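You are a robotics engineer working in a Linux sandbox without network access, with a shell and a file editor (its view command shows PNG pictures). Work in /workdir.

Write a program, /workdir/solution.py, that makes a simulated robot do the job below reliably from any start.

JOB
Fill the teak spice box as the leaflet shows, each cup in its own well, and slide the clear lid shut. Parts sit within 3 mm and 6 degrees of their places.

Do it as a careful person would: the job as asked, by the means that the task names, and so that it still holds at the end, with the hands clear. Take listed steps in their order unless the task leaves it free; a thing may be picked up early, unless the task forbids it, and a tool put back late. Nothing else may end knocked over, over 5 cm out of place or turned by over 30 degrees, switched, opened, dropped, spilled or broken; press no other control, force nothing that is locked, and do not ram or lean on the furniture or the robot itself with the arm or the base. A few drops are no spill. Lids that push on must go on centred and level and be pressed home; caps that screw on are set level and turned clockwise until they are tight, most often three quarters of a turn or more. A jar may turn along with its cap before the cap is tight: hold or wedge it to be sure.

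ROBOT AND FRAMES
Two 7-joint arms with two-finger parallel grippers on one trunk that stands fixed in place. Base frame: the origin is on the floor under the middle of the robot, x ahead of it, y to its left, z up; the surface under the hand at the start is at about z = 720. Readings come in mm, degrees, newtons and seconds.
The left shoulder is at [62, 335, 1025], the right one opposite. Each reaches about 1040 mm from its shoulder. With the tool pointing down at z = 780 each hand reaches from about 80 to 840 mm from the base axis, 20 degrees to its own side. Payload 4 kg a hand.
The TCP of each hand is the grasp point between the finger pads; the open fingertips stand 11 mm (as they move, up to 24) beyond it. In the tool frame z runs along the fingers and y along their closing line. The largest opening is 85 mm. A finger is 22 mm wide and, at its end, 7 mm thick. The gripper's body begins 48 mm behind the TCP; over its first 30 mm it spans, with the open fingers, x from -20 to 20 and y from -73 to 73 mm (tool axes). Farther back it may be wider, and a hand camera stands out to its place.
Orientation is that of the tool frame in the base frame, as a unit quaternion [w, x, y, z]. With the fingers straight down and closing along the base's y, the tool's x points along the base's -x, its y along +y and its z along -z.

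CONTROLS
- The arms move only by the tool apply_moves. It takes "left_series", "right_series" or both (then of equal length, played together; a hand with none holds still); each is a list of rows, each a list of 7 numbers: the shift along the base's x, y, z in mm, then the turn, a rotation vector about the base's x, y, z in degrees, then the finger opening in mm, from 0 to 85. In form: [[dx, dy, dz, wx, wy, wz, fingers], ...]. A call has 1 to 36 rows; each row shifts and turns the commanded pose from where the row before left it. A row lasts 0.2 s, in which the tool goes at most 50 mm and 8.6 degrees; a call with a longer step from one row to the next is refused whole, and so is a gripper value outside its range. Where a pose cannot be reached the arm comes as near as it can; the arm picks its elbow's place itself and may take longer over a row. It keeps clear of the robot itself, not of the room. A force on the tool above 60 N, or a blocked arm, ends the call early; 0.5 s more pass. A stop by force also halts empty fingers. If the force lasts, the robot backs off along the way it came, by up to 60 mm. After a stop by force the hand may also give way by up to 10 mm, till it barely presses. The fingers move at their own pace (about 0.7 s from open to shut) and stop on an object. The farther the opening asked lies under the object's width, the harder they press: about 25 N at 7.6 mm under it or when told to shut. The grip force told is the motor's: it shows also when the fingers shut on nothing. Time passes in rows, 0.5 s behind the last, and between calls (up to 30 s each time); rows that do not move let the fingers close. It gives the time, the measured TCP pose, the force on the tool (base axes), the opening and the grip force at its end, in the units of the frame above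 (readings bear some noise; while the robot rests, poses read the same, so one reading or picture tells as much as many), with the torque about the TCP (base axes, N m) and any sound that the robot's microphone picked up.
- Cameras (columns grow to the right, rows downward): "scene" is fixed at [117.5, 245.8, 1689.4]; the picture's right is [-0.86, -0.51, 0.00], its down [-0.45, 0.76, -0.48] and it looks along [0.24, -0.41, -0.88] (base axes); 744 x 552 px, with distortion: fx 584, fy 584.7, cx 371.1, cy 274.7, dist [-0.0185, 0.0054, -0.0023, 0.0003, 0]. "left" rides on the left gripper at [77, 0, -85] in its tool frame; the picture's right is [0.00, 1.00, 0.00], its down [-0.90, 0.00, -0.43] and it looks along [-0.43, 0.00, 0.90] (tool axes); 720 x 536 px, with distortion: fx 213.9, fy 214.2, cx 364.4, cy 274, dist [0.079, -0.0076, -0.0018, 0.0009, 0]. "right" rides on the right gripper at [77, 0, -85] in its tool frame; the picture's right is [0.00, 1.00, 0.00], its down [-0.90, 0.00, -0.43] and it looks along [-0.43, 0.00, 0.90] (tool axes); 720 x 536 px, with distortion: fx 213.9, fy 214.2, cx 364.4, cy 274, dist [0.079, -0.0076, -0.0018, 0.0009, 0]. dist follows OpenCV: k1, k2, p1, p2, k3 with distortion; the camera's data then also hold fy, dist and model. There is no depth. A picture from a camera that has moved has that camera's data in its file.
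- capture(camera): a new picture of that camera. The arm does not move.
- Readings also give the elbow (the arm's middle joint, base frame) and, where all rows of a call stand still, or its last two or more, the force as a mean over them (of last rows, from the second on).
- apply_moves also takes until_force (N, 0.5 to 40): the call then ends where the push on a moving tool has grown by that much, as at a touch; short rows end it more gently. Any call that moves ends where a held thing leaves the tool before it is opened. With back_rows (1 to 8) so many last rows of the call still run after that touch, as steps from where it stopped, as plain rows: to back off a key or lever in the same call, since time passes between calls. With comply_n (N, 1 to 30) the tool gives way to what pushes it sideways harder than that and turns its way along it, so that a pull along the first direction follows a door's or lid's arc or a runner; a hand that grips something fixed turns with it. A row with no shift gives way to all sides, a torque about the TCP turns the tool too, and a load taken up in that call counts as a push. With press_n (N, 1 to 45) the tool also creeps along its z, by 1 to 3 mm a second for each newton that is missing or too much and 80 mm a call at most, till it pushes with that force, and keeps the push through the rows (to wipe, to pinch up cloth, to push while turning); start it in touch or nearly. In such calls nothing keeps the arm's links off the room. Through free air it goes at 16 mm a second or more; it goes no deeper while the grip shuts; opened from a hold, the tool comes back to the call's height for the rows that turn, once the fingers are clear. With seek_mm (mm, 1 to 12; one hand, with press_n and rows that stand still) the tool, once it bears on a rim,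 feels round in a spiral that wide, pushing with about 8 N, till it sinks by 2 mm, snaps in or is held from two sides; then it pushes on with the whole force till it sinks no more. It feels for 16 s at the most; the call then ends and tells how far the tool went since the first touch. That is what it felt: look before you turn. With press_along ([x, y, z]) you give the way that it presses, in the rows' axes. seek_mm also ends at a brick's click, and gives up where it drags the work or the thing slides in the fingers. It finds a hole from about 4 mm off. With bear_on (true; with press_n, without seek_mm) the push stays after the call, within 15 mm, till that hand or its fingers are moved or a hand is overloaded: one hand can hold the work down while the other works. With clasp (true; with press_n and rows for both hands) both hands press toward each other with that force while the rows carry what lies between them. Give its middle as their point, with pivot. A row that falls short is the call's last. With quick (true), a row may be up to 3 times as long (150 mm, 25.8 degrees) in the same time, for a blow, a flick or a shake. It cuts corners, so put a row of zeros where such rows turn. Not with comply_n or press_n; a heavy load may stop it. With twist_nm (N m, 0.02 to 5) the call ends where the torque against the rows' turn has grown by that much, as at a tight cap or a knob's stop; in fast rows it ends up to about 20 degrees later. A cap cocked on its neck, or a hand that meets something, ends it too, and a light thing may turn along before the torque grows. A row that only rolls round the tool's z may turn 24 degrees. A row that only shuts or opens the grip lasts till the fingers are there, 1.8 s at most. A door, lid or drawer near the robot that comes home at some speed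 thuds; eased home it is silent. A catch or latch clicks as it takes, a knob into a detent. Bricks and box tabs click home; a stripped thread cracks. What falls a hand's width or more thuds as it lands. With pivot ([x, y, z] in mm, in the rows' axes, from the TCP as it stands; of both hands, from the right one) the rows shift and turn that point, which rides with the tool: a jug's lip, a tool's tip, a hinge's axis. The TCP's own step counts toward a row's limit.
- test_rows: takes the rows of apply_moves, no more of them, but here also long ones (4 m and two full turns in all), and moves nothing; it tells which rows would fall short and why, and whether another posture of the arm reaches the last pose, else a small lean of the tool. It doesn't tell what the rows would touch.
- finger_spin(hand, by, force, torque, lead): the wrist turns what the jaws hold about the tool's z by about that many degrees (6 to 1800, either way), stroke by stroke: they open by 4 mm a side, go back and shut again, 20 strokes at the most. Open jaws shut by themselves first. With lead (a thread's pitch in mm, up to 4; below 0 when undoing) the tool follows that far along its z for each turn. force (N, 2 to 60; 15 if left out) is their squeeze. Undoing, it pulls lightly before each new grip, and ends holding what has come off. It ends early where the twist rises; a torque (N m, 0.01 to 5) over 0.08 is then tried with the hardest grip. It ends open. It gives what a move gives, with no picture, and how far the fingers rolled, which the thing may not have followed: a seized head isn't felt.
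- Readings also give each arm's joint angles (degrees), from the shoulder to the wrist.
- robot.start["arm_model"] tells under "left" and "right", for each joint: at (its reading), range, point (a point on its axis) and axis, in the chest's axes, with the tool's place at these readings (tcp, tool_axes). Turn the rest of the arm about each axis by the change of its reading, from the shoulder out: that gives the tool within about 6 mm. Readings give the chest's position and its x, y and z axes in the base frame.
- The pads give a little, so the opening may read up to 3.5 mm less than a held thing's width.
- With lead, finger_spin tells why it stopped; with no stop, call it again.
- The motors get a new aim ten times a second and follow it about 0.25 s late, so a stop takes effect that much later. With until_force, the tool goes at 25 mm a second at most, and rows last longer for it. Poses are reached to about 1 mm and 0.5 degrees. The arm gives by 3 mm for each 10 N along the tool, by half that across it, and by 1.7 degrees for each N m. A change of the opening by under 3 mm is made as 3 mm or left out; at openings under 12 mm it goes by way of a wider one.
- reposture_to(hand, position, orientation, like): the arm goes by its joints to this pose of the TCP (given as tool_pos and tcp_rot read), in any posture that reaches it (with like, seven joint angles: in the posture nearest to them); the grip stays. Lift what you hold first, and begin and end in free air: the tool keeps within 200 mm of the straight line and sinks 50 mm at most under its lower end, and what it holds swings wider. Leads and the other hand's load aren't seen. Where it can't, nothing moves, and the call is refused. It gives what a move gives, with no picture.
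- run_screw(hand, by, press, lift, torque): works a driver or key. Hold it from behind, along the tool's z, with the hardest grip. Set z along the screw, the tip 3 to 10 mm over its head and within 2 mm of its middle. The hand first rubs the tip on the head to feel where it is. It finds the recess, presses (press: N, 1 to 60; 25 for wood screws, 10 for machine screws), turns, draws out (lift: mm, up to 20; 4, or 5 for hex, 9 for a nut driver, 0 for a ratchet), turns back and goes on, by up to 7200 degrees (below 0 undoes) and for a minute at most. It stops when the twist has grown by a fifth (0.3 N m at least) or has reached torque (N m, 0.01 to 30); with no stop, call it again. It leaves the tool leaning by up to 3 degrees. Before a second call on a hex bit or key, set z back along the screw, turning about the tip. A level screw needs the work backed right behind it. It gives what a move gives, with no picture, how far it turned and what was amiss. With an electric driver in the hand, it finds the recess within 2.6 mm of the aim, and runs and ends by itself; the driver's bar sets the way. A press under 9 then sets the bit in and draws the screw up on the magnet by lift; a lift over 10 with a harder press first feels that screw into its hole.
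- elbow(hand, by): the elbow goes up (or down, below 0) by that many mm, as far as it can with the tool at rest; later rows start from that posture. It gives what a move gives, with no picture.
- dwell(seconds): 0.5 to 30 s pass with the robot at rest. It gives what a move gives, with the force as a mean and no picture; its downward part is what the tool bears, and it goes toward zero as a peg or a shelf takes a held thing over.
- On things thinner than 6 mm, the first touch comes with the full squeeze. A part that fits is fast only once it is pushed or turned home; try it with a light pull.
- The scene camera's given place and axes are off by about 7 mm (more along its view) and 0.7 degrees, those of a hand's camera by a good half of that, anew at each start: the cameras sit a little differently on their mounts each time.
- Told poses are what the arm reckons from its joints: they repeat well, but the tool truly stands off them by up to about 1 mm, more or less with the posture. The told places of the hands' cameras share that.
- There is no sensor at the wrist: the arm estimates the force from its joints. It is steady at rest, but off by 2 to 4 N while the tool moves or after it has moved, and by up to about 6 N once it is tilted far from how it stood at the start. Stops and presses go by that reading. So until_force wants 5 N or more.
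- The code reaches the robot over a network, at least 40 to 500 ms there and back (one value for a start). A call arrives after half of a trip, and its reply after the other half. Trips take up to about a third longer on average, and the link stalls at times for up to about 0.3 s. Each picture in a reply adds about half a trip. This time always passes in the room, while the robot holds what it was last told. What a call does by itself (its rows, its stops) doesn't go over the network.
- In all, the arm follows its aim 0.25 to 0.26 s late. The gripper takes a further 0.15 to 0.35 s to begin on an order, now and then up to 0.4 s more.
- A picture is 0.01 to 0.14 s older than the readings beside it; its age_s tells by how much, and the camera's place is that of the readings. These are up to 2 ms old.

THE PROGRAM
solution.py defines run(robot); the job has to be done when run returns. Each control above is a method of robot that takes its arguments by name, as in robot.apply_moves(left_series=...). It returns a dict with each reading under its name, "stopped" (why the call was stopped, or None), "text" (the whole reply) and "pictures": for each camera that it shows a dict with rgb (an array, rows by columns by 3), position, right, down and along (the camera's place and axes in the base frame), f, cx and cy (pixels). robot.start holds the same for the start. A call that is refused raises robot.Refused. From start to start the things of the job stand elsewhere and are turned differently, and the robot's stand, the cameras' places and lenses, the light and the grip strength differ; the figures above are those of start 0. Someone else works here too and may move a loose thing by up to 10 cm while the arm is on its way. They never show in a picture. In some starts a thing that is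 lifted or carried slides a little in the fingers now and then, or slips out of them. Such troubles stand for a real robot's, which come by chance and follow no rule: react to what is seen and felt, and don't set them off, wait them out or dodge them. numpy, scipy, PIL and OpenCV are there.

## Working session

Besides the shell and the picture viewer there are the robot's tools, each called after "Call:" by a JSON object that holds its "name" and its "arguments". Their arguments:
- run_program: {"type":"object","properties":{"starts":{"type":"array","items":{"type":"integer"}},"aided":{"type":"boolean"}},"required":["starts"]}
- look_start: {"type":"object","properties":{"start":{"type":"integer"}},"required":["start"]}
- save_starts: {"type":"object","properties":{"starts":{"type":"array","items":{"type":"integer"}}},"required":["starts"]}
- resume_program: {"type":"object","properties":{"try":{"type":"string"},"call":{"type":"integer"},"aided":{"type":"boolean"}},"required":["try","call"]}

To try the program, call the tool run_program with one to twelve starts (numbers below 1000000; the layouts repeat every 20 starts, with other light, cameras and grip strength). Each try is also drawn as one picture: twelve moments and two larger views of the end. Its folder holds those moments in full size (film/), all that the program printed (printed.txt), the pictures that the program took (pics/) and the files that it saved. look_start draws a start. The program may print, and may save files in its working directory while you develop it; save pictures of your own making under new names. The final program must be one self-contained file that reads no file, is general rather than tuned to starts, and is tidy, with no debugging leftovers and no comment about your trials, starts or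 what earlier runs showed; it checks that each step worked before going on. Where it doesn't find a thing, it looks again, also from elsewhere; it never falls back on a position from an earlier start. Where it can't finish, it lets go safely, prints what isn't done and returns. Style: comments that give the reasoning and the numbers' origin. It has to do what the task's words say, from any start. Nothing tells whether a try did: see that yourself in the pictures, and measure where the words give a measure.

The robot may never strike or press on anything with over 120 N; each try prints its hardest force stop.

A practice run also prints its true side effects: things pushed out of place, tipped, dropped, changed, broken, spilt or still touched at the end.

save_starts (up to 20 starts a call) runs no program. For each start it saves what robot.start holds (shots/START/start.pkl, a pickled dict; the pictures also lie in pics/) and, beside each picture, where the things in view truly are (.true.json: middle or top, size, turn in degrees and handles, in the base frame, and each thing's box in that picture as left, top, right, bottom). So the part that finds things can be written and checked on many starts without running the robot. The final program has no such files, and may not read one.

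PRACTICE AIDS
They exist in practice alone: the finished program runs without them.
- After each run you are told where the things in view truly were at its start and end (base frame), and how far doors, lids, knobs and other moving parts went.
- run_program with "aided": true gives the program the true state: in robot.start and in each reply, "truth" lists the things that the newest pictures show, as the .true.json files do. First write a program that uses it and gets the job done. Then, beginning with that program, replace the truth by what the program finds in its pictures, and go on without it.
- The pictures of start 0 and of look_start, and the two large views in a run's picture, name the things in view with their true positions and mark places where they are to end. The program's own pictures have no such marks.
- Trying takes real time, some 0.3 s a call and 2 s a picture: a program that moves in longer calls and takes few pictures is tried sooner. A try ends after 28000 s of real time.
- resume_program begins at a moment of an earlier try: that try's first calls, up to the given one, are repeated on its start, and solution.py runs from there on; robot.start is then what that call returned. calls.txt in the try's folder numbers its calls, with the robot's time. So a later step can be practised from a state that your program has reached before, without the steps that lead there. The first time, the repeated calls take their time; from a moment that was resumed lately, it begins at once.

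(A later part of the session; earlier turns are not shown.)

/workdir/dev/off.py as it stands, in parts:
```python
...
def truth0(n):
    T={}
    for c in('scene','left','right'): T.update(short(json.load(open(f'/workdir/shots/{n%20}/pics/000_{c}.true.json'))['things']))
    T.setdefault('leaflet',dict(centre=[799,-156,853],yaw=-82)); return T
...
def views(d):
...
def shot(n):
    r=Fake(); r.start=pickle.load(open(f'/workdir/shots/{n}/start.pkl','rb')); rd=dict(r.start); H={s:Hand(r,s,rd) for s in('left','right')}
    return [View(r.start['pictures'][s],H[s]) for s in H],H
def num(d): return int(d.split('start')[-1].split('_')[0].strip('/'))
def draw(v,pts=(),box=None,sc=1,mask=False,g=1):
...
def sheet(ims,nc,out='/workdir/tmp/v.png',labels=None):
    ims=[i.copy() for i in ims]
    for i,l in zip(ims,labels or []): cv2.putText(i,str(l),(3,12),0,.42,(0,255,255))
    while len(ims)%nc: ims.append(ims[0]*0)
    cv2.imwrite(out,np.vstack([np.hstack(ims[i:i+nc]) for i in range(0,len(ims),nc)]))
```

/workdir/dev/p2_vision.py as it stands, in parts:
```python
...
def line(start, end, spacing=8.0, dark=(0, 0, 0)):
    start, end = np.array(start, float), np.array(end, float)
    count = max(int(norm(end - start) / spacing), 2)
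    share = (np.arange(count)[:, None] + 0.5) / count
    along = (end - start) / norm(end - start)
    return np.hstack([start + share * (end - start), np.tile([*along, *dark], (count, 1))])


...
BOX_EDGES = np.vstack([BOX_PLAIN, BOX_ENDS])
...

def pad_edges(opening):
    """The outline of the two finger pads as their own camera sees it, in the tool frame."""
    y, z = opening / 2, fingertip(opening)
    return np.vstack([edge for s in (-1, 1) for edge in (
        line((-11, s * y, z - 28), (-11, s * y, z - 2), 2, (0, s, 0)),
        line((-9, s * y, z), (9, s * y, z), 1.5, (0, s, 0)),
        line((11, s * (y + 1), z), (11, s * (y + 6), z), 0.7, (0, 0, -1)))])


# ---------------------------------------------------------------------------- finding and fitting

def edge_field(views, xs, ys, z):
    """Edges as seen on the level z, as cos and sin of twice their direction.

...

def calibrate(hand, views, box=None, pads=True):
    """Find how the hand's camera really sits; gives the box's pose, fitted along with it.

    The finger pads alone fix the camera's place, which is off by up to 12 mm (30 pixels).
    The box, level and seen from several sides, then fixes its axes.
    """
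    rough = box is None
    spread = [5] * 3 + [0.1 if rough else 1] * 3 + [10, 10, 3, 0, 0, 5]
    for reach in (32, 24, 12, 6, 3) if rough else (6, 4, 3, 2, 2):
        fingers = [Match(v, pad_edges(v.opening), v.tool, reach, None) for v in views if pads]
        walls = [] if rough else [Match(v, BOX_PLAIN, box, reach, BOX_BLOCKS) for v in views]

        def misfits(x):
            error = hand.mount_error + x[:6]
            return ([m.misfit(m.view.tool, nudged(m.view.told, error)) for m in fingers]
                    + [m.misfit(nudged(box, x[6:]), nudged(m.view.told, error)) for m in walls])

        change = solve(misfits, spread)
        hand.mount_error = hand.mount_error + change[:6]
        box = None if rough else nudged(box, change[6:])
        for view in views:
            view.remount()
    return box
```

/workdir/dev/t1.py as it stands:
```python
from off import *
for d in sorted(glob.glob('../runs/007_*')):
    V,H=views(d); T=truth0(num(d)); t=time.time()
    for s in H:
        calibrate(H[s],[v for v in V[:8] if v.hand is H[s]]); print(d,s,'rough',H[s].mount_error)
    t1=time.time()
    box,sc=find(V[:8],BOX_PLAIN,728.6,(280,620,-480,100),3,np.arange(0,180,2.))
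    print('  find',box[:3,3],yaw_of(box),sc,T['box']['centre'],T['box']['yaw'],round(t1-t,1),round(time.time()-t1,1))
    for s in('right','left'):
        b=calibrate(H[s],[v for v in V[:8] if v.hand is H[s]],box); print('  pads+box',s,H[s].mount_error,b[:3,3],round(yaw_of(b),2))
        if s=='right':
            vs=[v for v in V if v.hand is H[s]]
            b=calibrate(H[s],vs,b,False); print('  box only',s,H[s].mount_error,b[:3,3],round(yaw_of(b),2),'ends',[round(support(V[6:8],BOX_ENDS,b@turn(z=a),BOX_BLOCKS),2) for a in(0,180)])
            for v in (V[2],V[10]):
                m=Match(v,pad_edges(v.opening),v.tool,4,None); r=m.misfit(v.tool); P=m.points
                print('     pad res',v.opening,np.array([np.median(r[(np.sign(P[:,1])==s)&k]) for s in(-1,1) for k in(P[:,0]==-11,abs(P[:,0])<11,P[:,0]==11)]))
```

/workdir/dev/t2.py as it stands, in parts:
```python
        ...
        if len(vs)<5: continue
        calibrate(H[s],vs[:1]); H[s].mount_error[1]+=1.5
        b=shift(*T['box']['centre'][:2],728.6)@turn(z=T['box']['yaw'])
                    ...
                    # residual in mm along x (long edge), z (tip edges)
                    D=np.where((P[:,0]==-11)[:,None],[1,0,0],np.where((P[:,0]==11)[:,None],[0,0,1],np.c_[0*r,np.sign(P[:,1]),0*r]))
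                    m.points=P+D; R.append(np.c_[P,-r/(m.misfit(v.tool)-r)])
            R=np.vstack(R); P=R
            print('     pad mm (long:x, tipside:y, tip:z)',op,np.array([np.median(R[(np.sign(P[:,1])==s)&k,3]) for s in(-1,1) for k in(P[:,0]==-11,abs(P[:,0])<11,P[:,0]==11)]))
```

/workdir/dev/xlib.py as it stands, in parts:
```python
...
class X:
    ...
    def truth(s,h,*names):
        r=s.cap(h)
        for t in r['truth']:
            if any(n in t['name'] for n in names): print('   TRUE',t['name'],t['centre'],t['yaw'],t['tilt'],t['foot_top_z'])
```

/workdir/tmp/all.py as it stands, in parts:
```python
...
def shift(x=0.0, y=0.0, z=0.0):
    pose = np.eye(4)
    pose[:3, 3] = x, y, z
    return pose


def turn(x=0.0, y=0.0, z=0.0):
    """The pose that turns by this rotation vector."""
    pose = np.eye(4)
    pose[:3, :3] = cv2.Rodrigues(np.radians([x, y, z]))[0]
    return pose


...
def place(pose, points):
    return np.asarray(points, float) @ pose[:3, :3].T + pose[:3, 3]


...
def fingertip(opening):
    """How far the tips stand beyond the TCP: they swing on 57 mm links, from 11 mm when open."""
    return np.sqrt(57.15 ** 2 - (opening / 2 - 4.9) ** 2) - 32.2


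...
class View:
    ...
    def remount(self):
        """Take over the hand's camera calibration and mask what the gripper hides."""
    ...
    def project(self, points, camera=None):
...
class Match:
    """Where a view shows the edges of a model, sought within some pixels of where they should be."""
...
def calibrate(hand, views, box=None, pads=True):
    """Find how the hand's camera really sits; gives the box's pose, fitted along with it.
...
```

View /workdir/tmp/v.png

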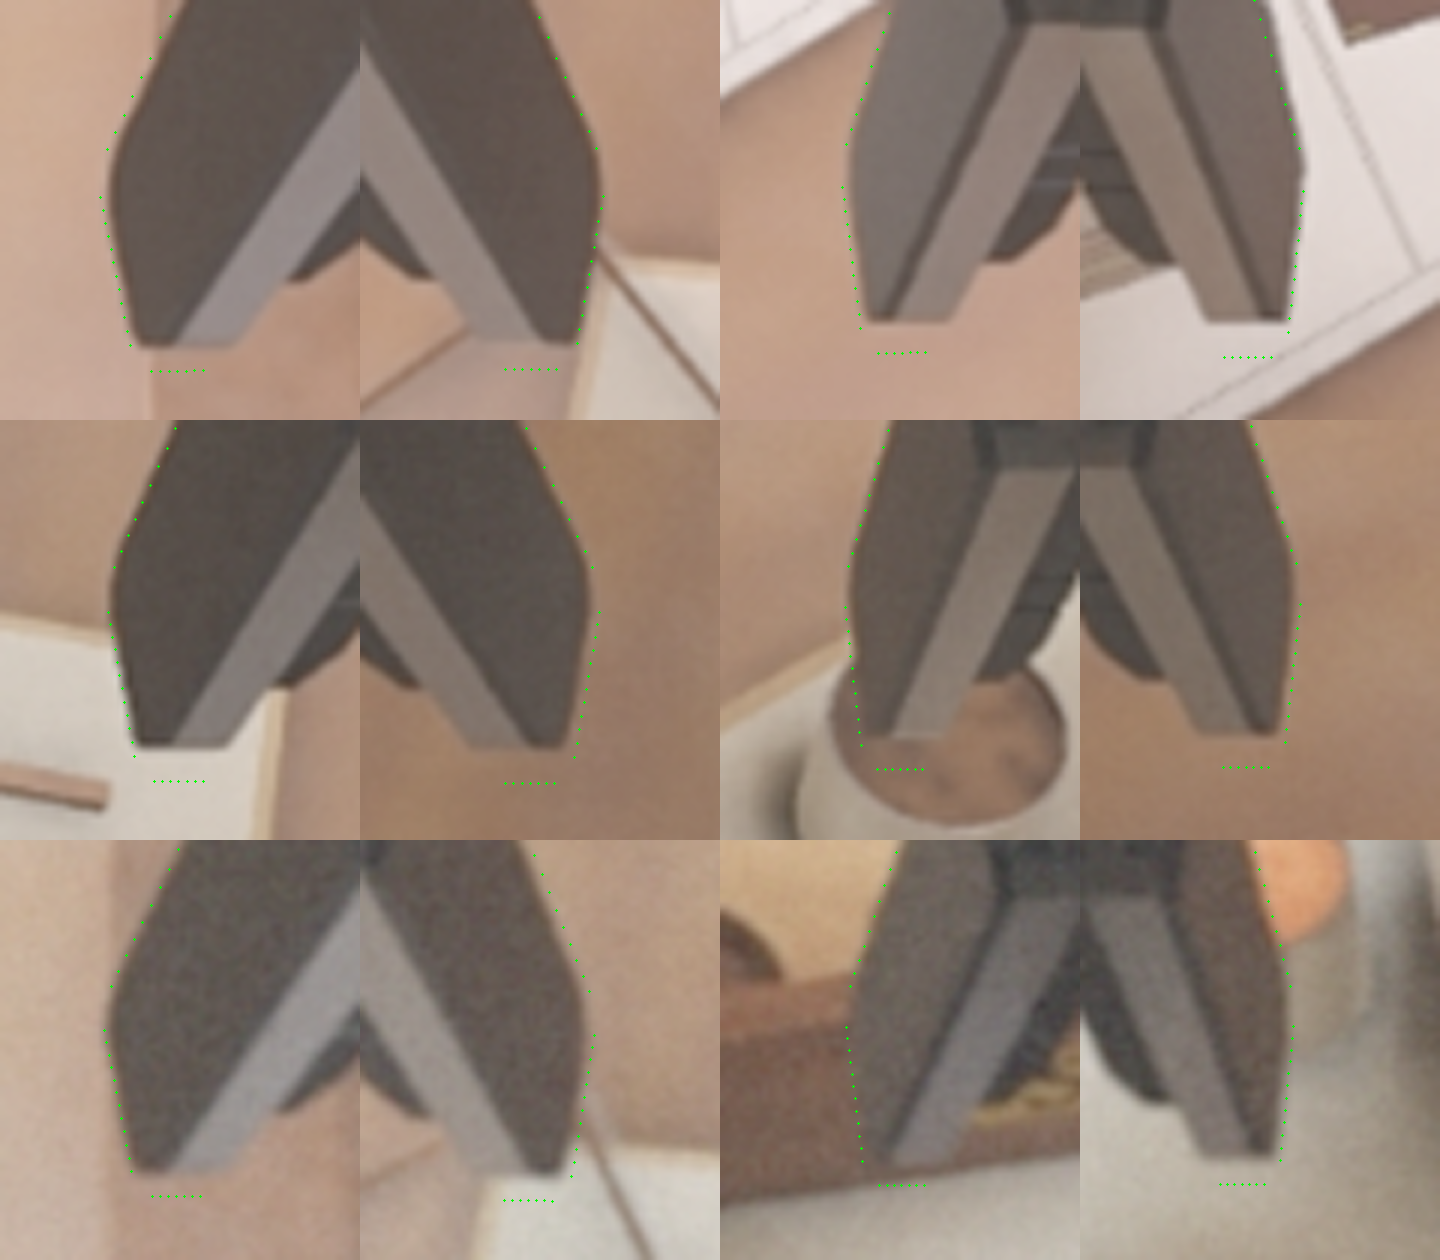

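```bash
cd /workdir/dev; python3 - <<'E'
s=open('p2_vision.py').read()
a=s.index('def pad_edges'); b=s.index('# ---------------------------------------------------------------------------- finding')
s=s[:a]+'''def pad_edges(opening):
    """The outline of the two finger pads as their own camera sees it, in the tool frame.

    The corners of a pad's tip are rounded by 6 mm; the third edge lies on the nearer of them.
    """
    y, z = opening / 2 + 0.3, fingertip(opening)
    return np.vstack([edge for s in (-1, 1) for edge in (
        line((-11, s * y, z - 28), (-11, s * y, z - 6), 2, (0, s, 0)),
        line((-5, s * y, z), (5, s * y, z), 1, (0, s, 0)),
        line((10, s * (y + 1), z - 2.7), (10, s * (y + 6), z - 2.7), 0.6, (0, 0, -1)))])


'''+s[b:]
open('p2_vision.py','w').write(s)
E
sed -i 's/P\[:,0\]==11/P[:,0]==10/g; s/abs(P\[:,0\])<11/abs(P[:,0])<9/g' t1.py t2.py; sed -i 's/; H\[s\].mount_error\[1\]+=1.5//' t2.py; python3 t2.py; python3 t1.py | grep -v 'pad res'
```

```text
start23 right box only [ 1.82 -1.13  2.27  0.23  0.33  0.09] [ 450.95 -160.02  728.71] -85.44 [451.0, -159.0, 759.0] sup 0.91
     pad mm (long:x, tipside:y, tip:z) 85 [ 0.01 -0.03  0.31 -0.77 -0.19  0.14]
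     pad mm (long:x, tipside:y, tip:z) 58 [ 1.54  0.59  0.07 -2.06 -0.47 -0.47]
start23 left box only [ 0.98  2.08  0.58  0.45  0.36 -0.73] [ 451.45 -159.93  729.19] -84.94 [451.0, -159.0, 759.0] sup 0.95
     pad mm (long:x, tipside:y, tip:z) 85 [0.91 0.5  0.29 1.48 0.47 1.19]
     pad mm (long:x, tipside:y, tip:z) 58 [-0.6  -0.14 -1.9   1.89  0.47 -0.52]
start26 right box only [-1.03  2.38 -2.61  0.52 -0.09  0.3 ] [ 390.67 -199.68  729.6 ] -92.53 [391.0, -200.0, 759.0] sup 0.89
     pad mm (long:x, tipside:y, tip:z) 85 [-0.67 -0.01 -0.65 -0.38  0.2  -1.15]
     pad mm (long:x, tipside:y, tip:z) 58 [-1.03  0.1  -1.68  0.06  0.57 -1.63]
start29 right box only [ 3.67  0.76 -4.59 -0.13  0.08 -0.14] [ 458.65 -132.44  729.1 ] -84.83 [458.0, -133.0, 759.0] sup 0.82
     pad mm (long:x, tipside:y, tip:z) 85 [-0.08  0.04  0.03  0.84  0.27  0.  ]
     pad mm (long:x, tipside:y, tip:z) 58 [-0.15  0.19  0.39  0.18  0.23 -0.74]
start29 left box only [-1.92  5.01  3.51  0.25  0.23 -0.05] [ 461.8  -135.99  727.08] -84.59 [458.0, -133.0, 759.0] sup 0.97
     pad mm (long:x, tipside:y, tip:z) 85 [ 4.16  3.36 -3.66  5.11 -3.41 -2.52]
     pad mm (long:x, tipside:y, tip:z) 58 [ 7.96  3.57 -3.99  3.78 -4.01   nan]
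start32 right box only [ 2.14 -0.95  5.73  0.19  0.09  0.27] [ 454.99 -228.3   729.33] 17.17 [456.0, -228.0, 759.0] sup 0.91
     pad mm (long:x, tipside:y, tip:z) 85 [ 0.91  0.6  -0.02 -1.51 -0.48 -0.21]
     pad mm (long:x, tipside:y, tip:z) 58 [ 1.19  0.3   0.42 -1.25 -0.23 -0.46]
start32 left box only [-0.86 -2.74  3.94 -0.11 -0.05  0.42] [ 454.46 -229.87  723.  ] 17.12 [456.0, -228.0, 759.0] sup 0.97
     pad mm (long:x, tipside:y, tip:z) 85 [ 1.99 -0.98  1.29 -2.99 -3.32  1.58]
     pad mm (long:x, tipside:y, tip:z) 58 [ 2.15 -0.43 -0.76 -4.77 -2.53  4.28]
start36 right box only [ 3.52  4.66 -5.09  0.16 -0.15 -0.25] [ 459.66 -135.98  729.66] -83.77 [459.0, -136.0, 759.0] sup 0.86
     pad mm (long:x, tipside:y, tip:z) 85 [-1.04 -0.3  -0.53  0.4   0.56 -0.74]
     pad mm (long:x, tipside:y, tip:z) 58 [-0.72  0.06 -1.01  0.22  0.44 -1.22]
start36 left box only [-0.25  1.14 -9.6   0.02  0.64 -0.03] [ 458.88 -135.19  738.76] -83.44 [459.0, -136.0, 759.0] sup 0.95
     pad mm (long:x, tipside:y, tip:z) 85 [-0.91  3.13 -2.08  5.39 -0.06 -1.17]
     pad mm (long:x, tipside:y, tip:z) 58 [-2.01  1.45 -6.49  6.14  4.09 -6.36]
start38 right box only [ 0.07  2.28 -3.39  0.17 -0.18 -0.09] [469.9  -95.27 728.25] 177.97 [470.0, -95.0, 759.0] sup 0.92
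     pad mm (long:x, tipside:y, tip:z) 85 [-0.72 -0.44  0.64  0.5   0.15 -0.2 ]
     pad mm (long:x, tipside:y, tip:z) 58 [ 0.13 -0.29  1.34 -0.1  -0.32  1.35]
start38 left box only [-1.41  1.48 -4.87  0.01  0.45 -0.17] [470.76 -96.03 734.38] 178.42 [470.0, -95.0, 759.0] sup 0.92
     pad mm (long:x, tipside:y, tip:z) 85 [ 2.21  2.72 -2.81  3.06  2.73 -1.65]
     pad mm (long:x, tipside:y, tip:z) 58 [ 0.87  1.28 -2.18  2.76  1.77 -2.12]
../runs/007_start23 left rough [ 2.25  2.12  2.16  0.02 -0.13 -0.33]
../runs/007_start23 right rough [ 2.21 -1.68  2.07 -0.07  0.18  0.02]
  find [ 451.  -162.   728.6] 94.0 0.5929392576217651 [451.0, -159.0, 759.0] -85.0 0.3 1.2
  pads+box right [ 2.06 -1.19  1.93  0.2   0.27  0.08] [ 450.92 -160.    728.7 ] 94.54
  box only right [ 1.83 -1.11  2.23  0.23  0.33  0.09] [ 450.95 -160.03  728.75] 94.56 ends [np.float64(0.14), np.float64(0.8)]
  pads+box left [ 1.12  2.86  1.83  0.46  0.29 -0.61] [ 451.93 -159.97  728.33] 94.94
../runs/007_start26 left rough [-3.49 -0.51 -2.32 -0.01 -0.07 -0.18]
../runs/007_start26 right rough [-1.63  0.81 -2.3  -0.02  0.1   0.13]
  find [ 391.  -201.   728.6] 88.0 0.565177321434021 [391.0, -200.0, 759.0] -93.0 0.3 1.1
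  pads+box right [-1.26  1.47 -2.54  0.34 -0.04  0.25] [ 390.71 -199.68  729.02] 87.53
  box only right [-1.03  2.39 -2.61  0.52 -0.09  0.31] [ 390.66 -199.68  729.6 ] 87.47 ends [np.float64(0.18), np.float64(0.8)]
  pads+box left [-4.1   0.29 -2.63  0.34  0.11 -0.44] [ 391.11 -200.2   727.24] 87.64
../runs/007_start29 left rough [1.82 2.59 2.45 0.   0.12 0.08]
../runs/007_start29 right rough [ 3.64  1.14 -4.22 -0.    0.03 -0.1 ]
  find [ 460.  -132.   728.6] 96.00000000000001 0.5891250371932983 [458.0, -133.0, 759.0] -85.0 0.3 1.2
  pads+box right [ 3.43  0.99 -4.17 -0.08  0.11 -0.15] [ 458.57 -132.3   728.56] 95.21
  box only right [ 3.7   0.81 -4.71 -0.13  0.07 -0.14] [ 458.64 -132.46  729.24] 95.18 ends [np.float64(0.18), np.float64(0.91)]
  pads+box left [ 2.2   2.5   2.5  -0.07 -0.07  0.06] [ 459.34 -133.49  729.11] 95.2
../runs/007_start32 left rough [-0.16 -0.83 -0.84 -0.03  0.13  0.25]
../runs/007_start32 right rough [ 2.58 -1.66  5.93 -0.14  0.12  0.18]
  find [ 454.  -228.   728.6] 18.0 0.5039814710617065 [456.0, -228.0, 759.0] 17.0 0.3 1.2
  pads+box right [ 2.97 -1.03  5.74  0.18 -0.05  0.24] [ 454.9  -228.51  729.34] 17.17
  box only right [ 2.15 -0.96  5.75  0.19  0.09  0.27] [ 454.99 -228.3   729.32] 17.17 ends [np.float64(0.92), np.float64(0.27)]
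  pads+box left [-0.01 -0.91 -0.82 -0.06  0.07  0.26] [ 455.35 -228.64  727.5 ] 17.35
../runs/007_start36 left rough [-0.25 -1.43  0.36 -0.08  0.16  0.39]
../runs/007_start36 right rough [ 2.78  3.95 -4.91  0.02 -0.03 -0.32]
  find [ 460.  -138.   728.6] 96.00000000000001 0.5565718412399292 [459.0, -136.0, 759.0] -84.0 0.4 1.1
  pads+box right [ 2.77  4.03 -5.02  0.07  0.   -0.24] [ 459.71 -135.95  728.81] 96.27
  box only right [ 3.51  4.67 -5.12  0.17 -0.15 -0.25] [ 459.66 -135.98  729.68] 96.24 ends [np.float64(0.17), np.float64(0.59)]
  pads+box left [-0.9  -1.35  0.35 -0.06  0.39  0.22] [ 458.75 -136.97  729.39] 96.25
../runs/007_start38 left rough [-0.51  1.31  1.59 -0.02  0.14  0.28]
../runs/007_start38 right rough [-0.92  1.98 -3.67 -0.01  0.04 -0.32]
  find [469.  -96.  728.6] 178.0 0.5545970797538757 [470.0, -95.0, 759.0] 178.0 0.4 1.1
  pads+box right [-0.41  2.33 -3.75  0.16 -0.11 -0.1 ] [469.93 -95.22 728.51] 178.0
  box only right [ 0.07  2.27 -3.37  0.17 -0.19 -0.09] [469.89 -95.27 728.24] 177.97 ends [np.float64(0.88), np.float64(0.21)]
  pads+box left [-1.11  1.3   1.6  -0.01  0.33  0.07] [471.37 -95.92 728.35] 178.13
numpy/_core/fromnumeric.py:3860: RuntimeWarning: Mean of empty slice.
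  return _methods._mean(a, axis=axis, dtype=dtype,
numpy/_core/_methods.py:144: RuntimeWarning: invalid value encountered in scalar divide
  ret = ret.dtype.type(ret / rcount)
```

```bash
cd /workdir/dev; cat > t4.py <<'E'
from off import *
ims=[];L=[]
for n in range(20):
    V,H=shot(n)
    for v in V:
        calibrate(v.hand,[v]); m=Match(v,pad_edges(v.opening),v.tool,3,None)
        print(n,v.hand.side,v.hand.mount_error[:3],m.close,m.in_sight,end=' | ')
    print()
E
python3 t4.py
```

```text
0 left [ 1.3   2.55 -5.26] 53 58 | 0 right [ 0.99 -3.95 -1.14] 53 58 | 
1 left [2.26 1.97 1.52] 51 58 | 1 right [0.03 1.3  4.6 ] 57 58 | 
2 left [2.35 5.27 3.13] 53 58 | 2 right [ 4.72 -0.01 -3.93] 56 58 | 
3 left [-1.29 -2.01  1.17] 56 58 | 3 right [ 0.97 -0.04 -2.58] 58 58 | 
4 left [3.03 1.53 9.76] 57 58 | 4 right [-0.7   4.86 -5.22] 55 58 | 
5 left [3.96 0.73 0.07] 52 58 | 5 right [-1.69 -2.26 -8.7 ] 58 58 | 
6 left [-3.48  4.84 -1.76] 58 58 | 6 right [-0.04  2.24 -6.73] 44 58 | 
7 left [2.03 1.88 5.7 ] 48 58 | 7 right [-2.8   1.96 -3.15] 56 58 | 
8 left [1.23 4.7  4.93] 51 58 | 8 right [ 0.04 -2.37  0.41] 46 58 | 
9 left [-1.31 -1.29  0.73] 51 58 | 9 right [ 0.35 -2.65  0.47] 57 58 | 
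10 left [ 2.24 -0.22  2.18] 54 58 | 10 right [-1.85 -0.16  9.32] 55 58 | 
11 left [4.16 3.48 2.41] 47 58 | 11 right [-1.93 -1.31  0.26] 56 58 | 
12 left [4.4  1.51 0.55] 56 58 | 12 right [-1.6  -2.51 -2.83] 56 58 | 
13 left [ 2.17  3.32 -8.46] 54 58 | 13 right [ -0.15  -3.09 -10.02] 58 58 | 
14 left [0.04 0.33 1.12] 57 58 | 14 right [-1.52  2.14  2.33] 57 58 | 
15 left [ 3.36  3.16 -5.66] 53 58 | 15 right [-0.54  1.2  -2.38] 56 58 | 
16 left [ 1.38  1.23 -0.93] 54 58 | 16 right [ 0.25 -1.03  0.54] 40 58 | 
17 left [  0.73  -1.13 -14.49] 54 58 | 17 right [-1.87 -6.07 -3.78] 54 58 | 
18 left [ 0.96  2.93 -6.02] 50 58 | 18 right [-2.92  0.97  1.39] 58 58 | 
19 left [-0.41 -1.33  1.88] 56 58 | 19 right [ 0.03 -1.11  6.21] 58 58 | 
```

```bash
cd /workdir/dev; python3 - <<'E'
s=open('p2_vision.py').read()
s=s.replace("def calibrate(hand, views, box=None, pads=True):","def calibrate(hand, views, box=None):").replace(" for v in views if pads]"," for v in views]").replace("spread = [5] * 3 + [0.1 if rough else 1] * 3","spread = [4, 4, 8] + [0.05 if rough else 1] * 3").replace("off by up to 12 mm (30 pixels)","off by up to 15 mm (30 pixels)")
open('p2_vision.py','w').write(s)
s=open('off.py').read()
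s+='''
def cal(d):
    V,H=views(d); T=truth0(num(d))
    box=shift(*T['box']['centre'][:2],728.6)@turn(z=T['box']['yaw'])
    for s in('left','right'):
        vs=[v for v in V[:8] if v.hand is H[s]]
        calibrate(H[s],vs); b=calibrate(H[s],vs,box)
    for v in V: v.remount()
    return V,H,T,b
RUNS=sorted(glob.glob('/workdir/runs/007_*'))
'''
open('off.py','w').write(s)
E
cat > t5.py <<'E'
from off import *
V,H,T,b=cal(RUNS[3])
print(T)
sheet([draw(v,[place(b,BOX_EDGES[:,:3])],sc=.8,mask=True) for v in V[:10]]+[draw(v,sc=.8) for v in V[10:12]],3)
E
python3 t5.py
```

```text
{'box': {'name': 'teak spice box', 'centre': [456.0, -228.0, 759.0], 'size': [282.0, 154.0, 60.0], 'yaw': 17.0, 'tilt': 0, 'foot_top_z': [729.0, 789.0], 'box': [258, 133, 398, 311]}, 'turmeric': {'name': 'turmeric cup', 'centre': [360.0, -3.0, 747.0], 'size': [44.0, 44.0, 36.0], 'yaw': -174.0, 'tilt': 0, 'foot_top_z': [729.0, 765.0], 'box': [447, 163, 481, 193]}, 'mustard': {'name': 'mustard cup', 'centre': [568.0, 178.0, 747.0], 'size': [44.0, 44.0, 36.0], 'yaw': 33.0, 'tilt': 0, 'foot_top_z': [729.0, 765.0], 'box': [514, 269, 548, 295]}, 'chilli': {'name': 'chilli cup', 'centre': [477.0, 198.0, 743.0], 'size': [44.0, 44.0, 36.0], 'yaw': 67.0, 'tilt': 19, 'foot_top_z': [717.0, 770.0], 'box': [537, 227, 577, 254]}, 'urad': {'name': 'urad cup', 'centre': [503.0, -70.0, 747.0], 'size': [44.0, 44.0, 36.0], 'yaw': -4.0, 'tilt': 0, 'foot_top_z': [729.0, 765.0], 'box': [404, 242, 429, 268]}, 'fennel': {'name': 'fennel cup', 'centre': [334.0, 186.0, 743.0], 'size': [44.0, 44.0, 36.0], 'yaw': -13.0, 'tilt': 18, 'foot_top_z': [718.0, 768.0], 'box': [560, 134, 613, 174]}, 'lentil': {'name': 'lentil cup', 'centre': [467.0, -4.0, 747.0], 'size': [44.0, 44.0, 36.0], 'yaw': 76.0, 'tilt': 0, 'foot_top_z': [729.0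, 765.0], 'box': [437, 224, 466, 251]}, 'cumin': {'name': 'cumin cup', 'centre': [527.0, 109.0, 747.0], 'size': [44.0, 44.0, 36.0], 'yaw': 169.0, 'tilt': 0, 'foot_top_z': [729.0, 765.0], 'box': [486, 252, 519, 278]}, 'coriander': {'name': 'coriander cup', 'centre': [377.0, 88.0, 747.0], 'size': [44.0, 44.0, 36.0], 'yaw': 38.0, 'tilt': 0, 'foot_top_z': [729.0, 765.0], 'box': [495, 172, 536, 202]}, 'lid': {'name': 'clear sliding lid', 'centre': [538.0, -542.0, 746.0], 'size': [271.0, 142.0, 24.0], 'yaw': -106.0, 'tilt': 8, 'foot_top_z': [720.0, 772.0], 'box': [102, 218, 264, 307]}, 'board': {'name': 'spice box board', 'centre': [455.0, -225.0, 728.0], 'size': [820.0, 220.0, 17.0], 'yaw': -91.0, 'tilt': 0, 'foot_top_z': [720.0, 737.0], 'box': [97, 160, 569, 278]}, 'leaflet': {'centre': [799, -156, 853], 'yaw': -82}}
```

View /workdir/tmp/v.png

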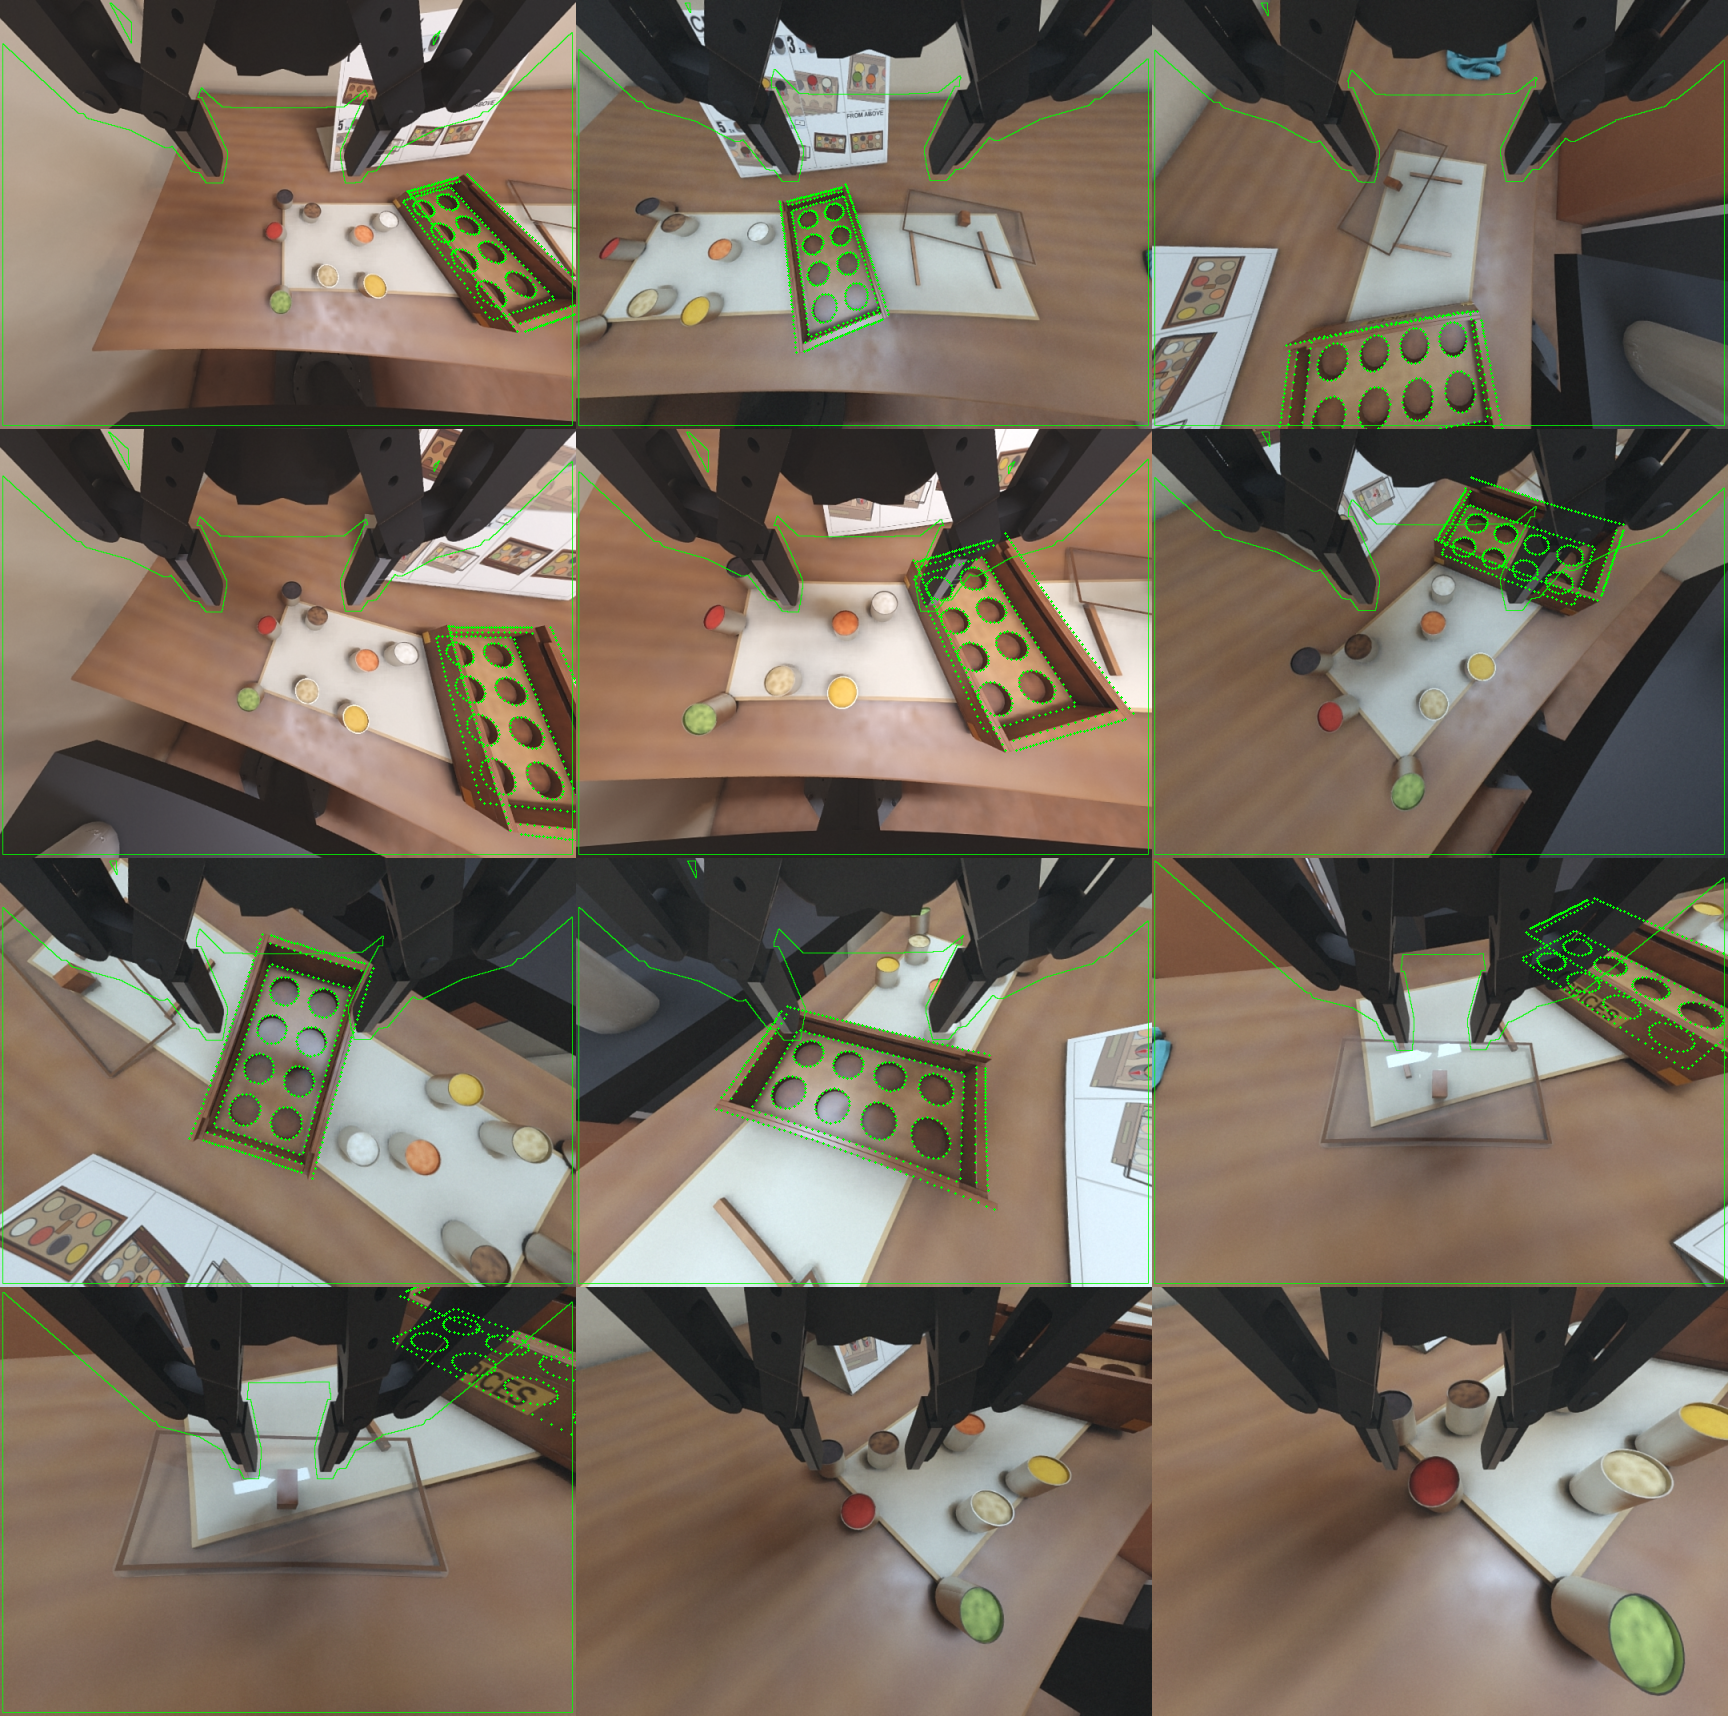

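```bash
cd /workdir/dev; cat > t6.py <<'E'
from off import *
ims=[];L=[]
for d in RUNS:
    V,H,T,b=cal(d)
    names=[l.split()[1] for l in open(d+'/printed.txt') if l.startswith('cup')]
    for i,s in enumerate(names):
        v=V[11+2*i]; t=v.truth.get(s)
        c=v.project(v.tool[:3,3]-[0,0,54])
        ims.append(draw(v,[],(c[0]-48,c[1]-48,96,96),3)); L.append(f'{num(d)} {s} {t and t["tilt"]}')
sheet(ims,6,labels=L)
E
python3 t6.py
```

```text
(no output)
```

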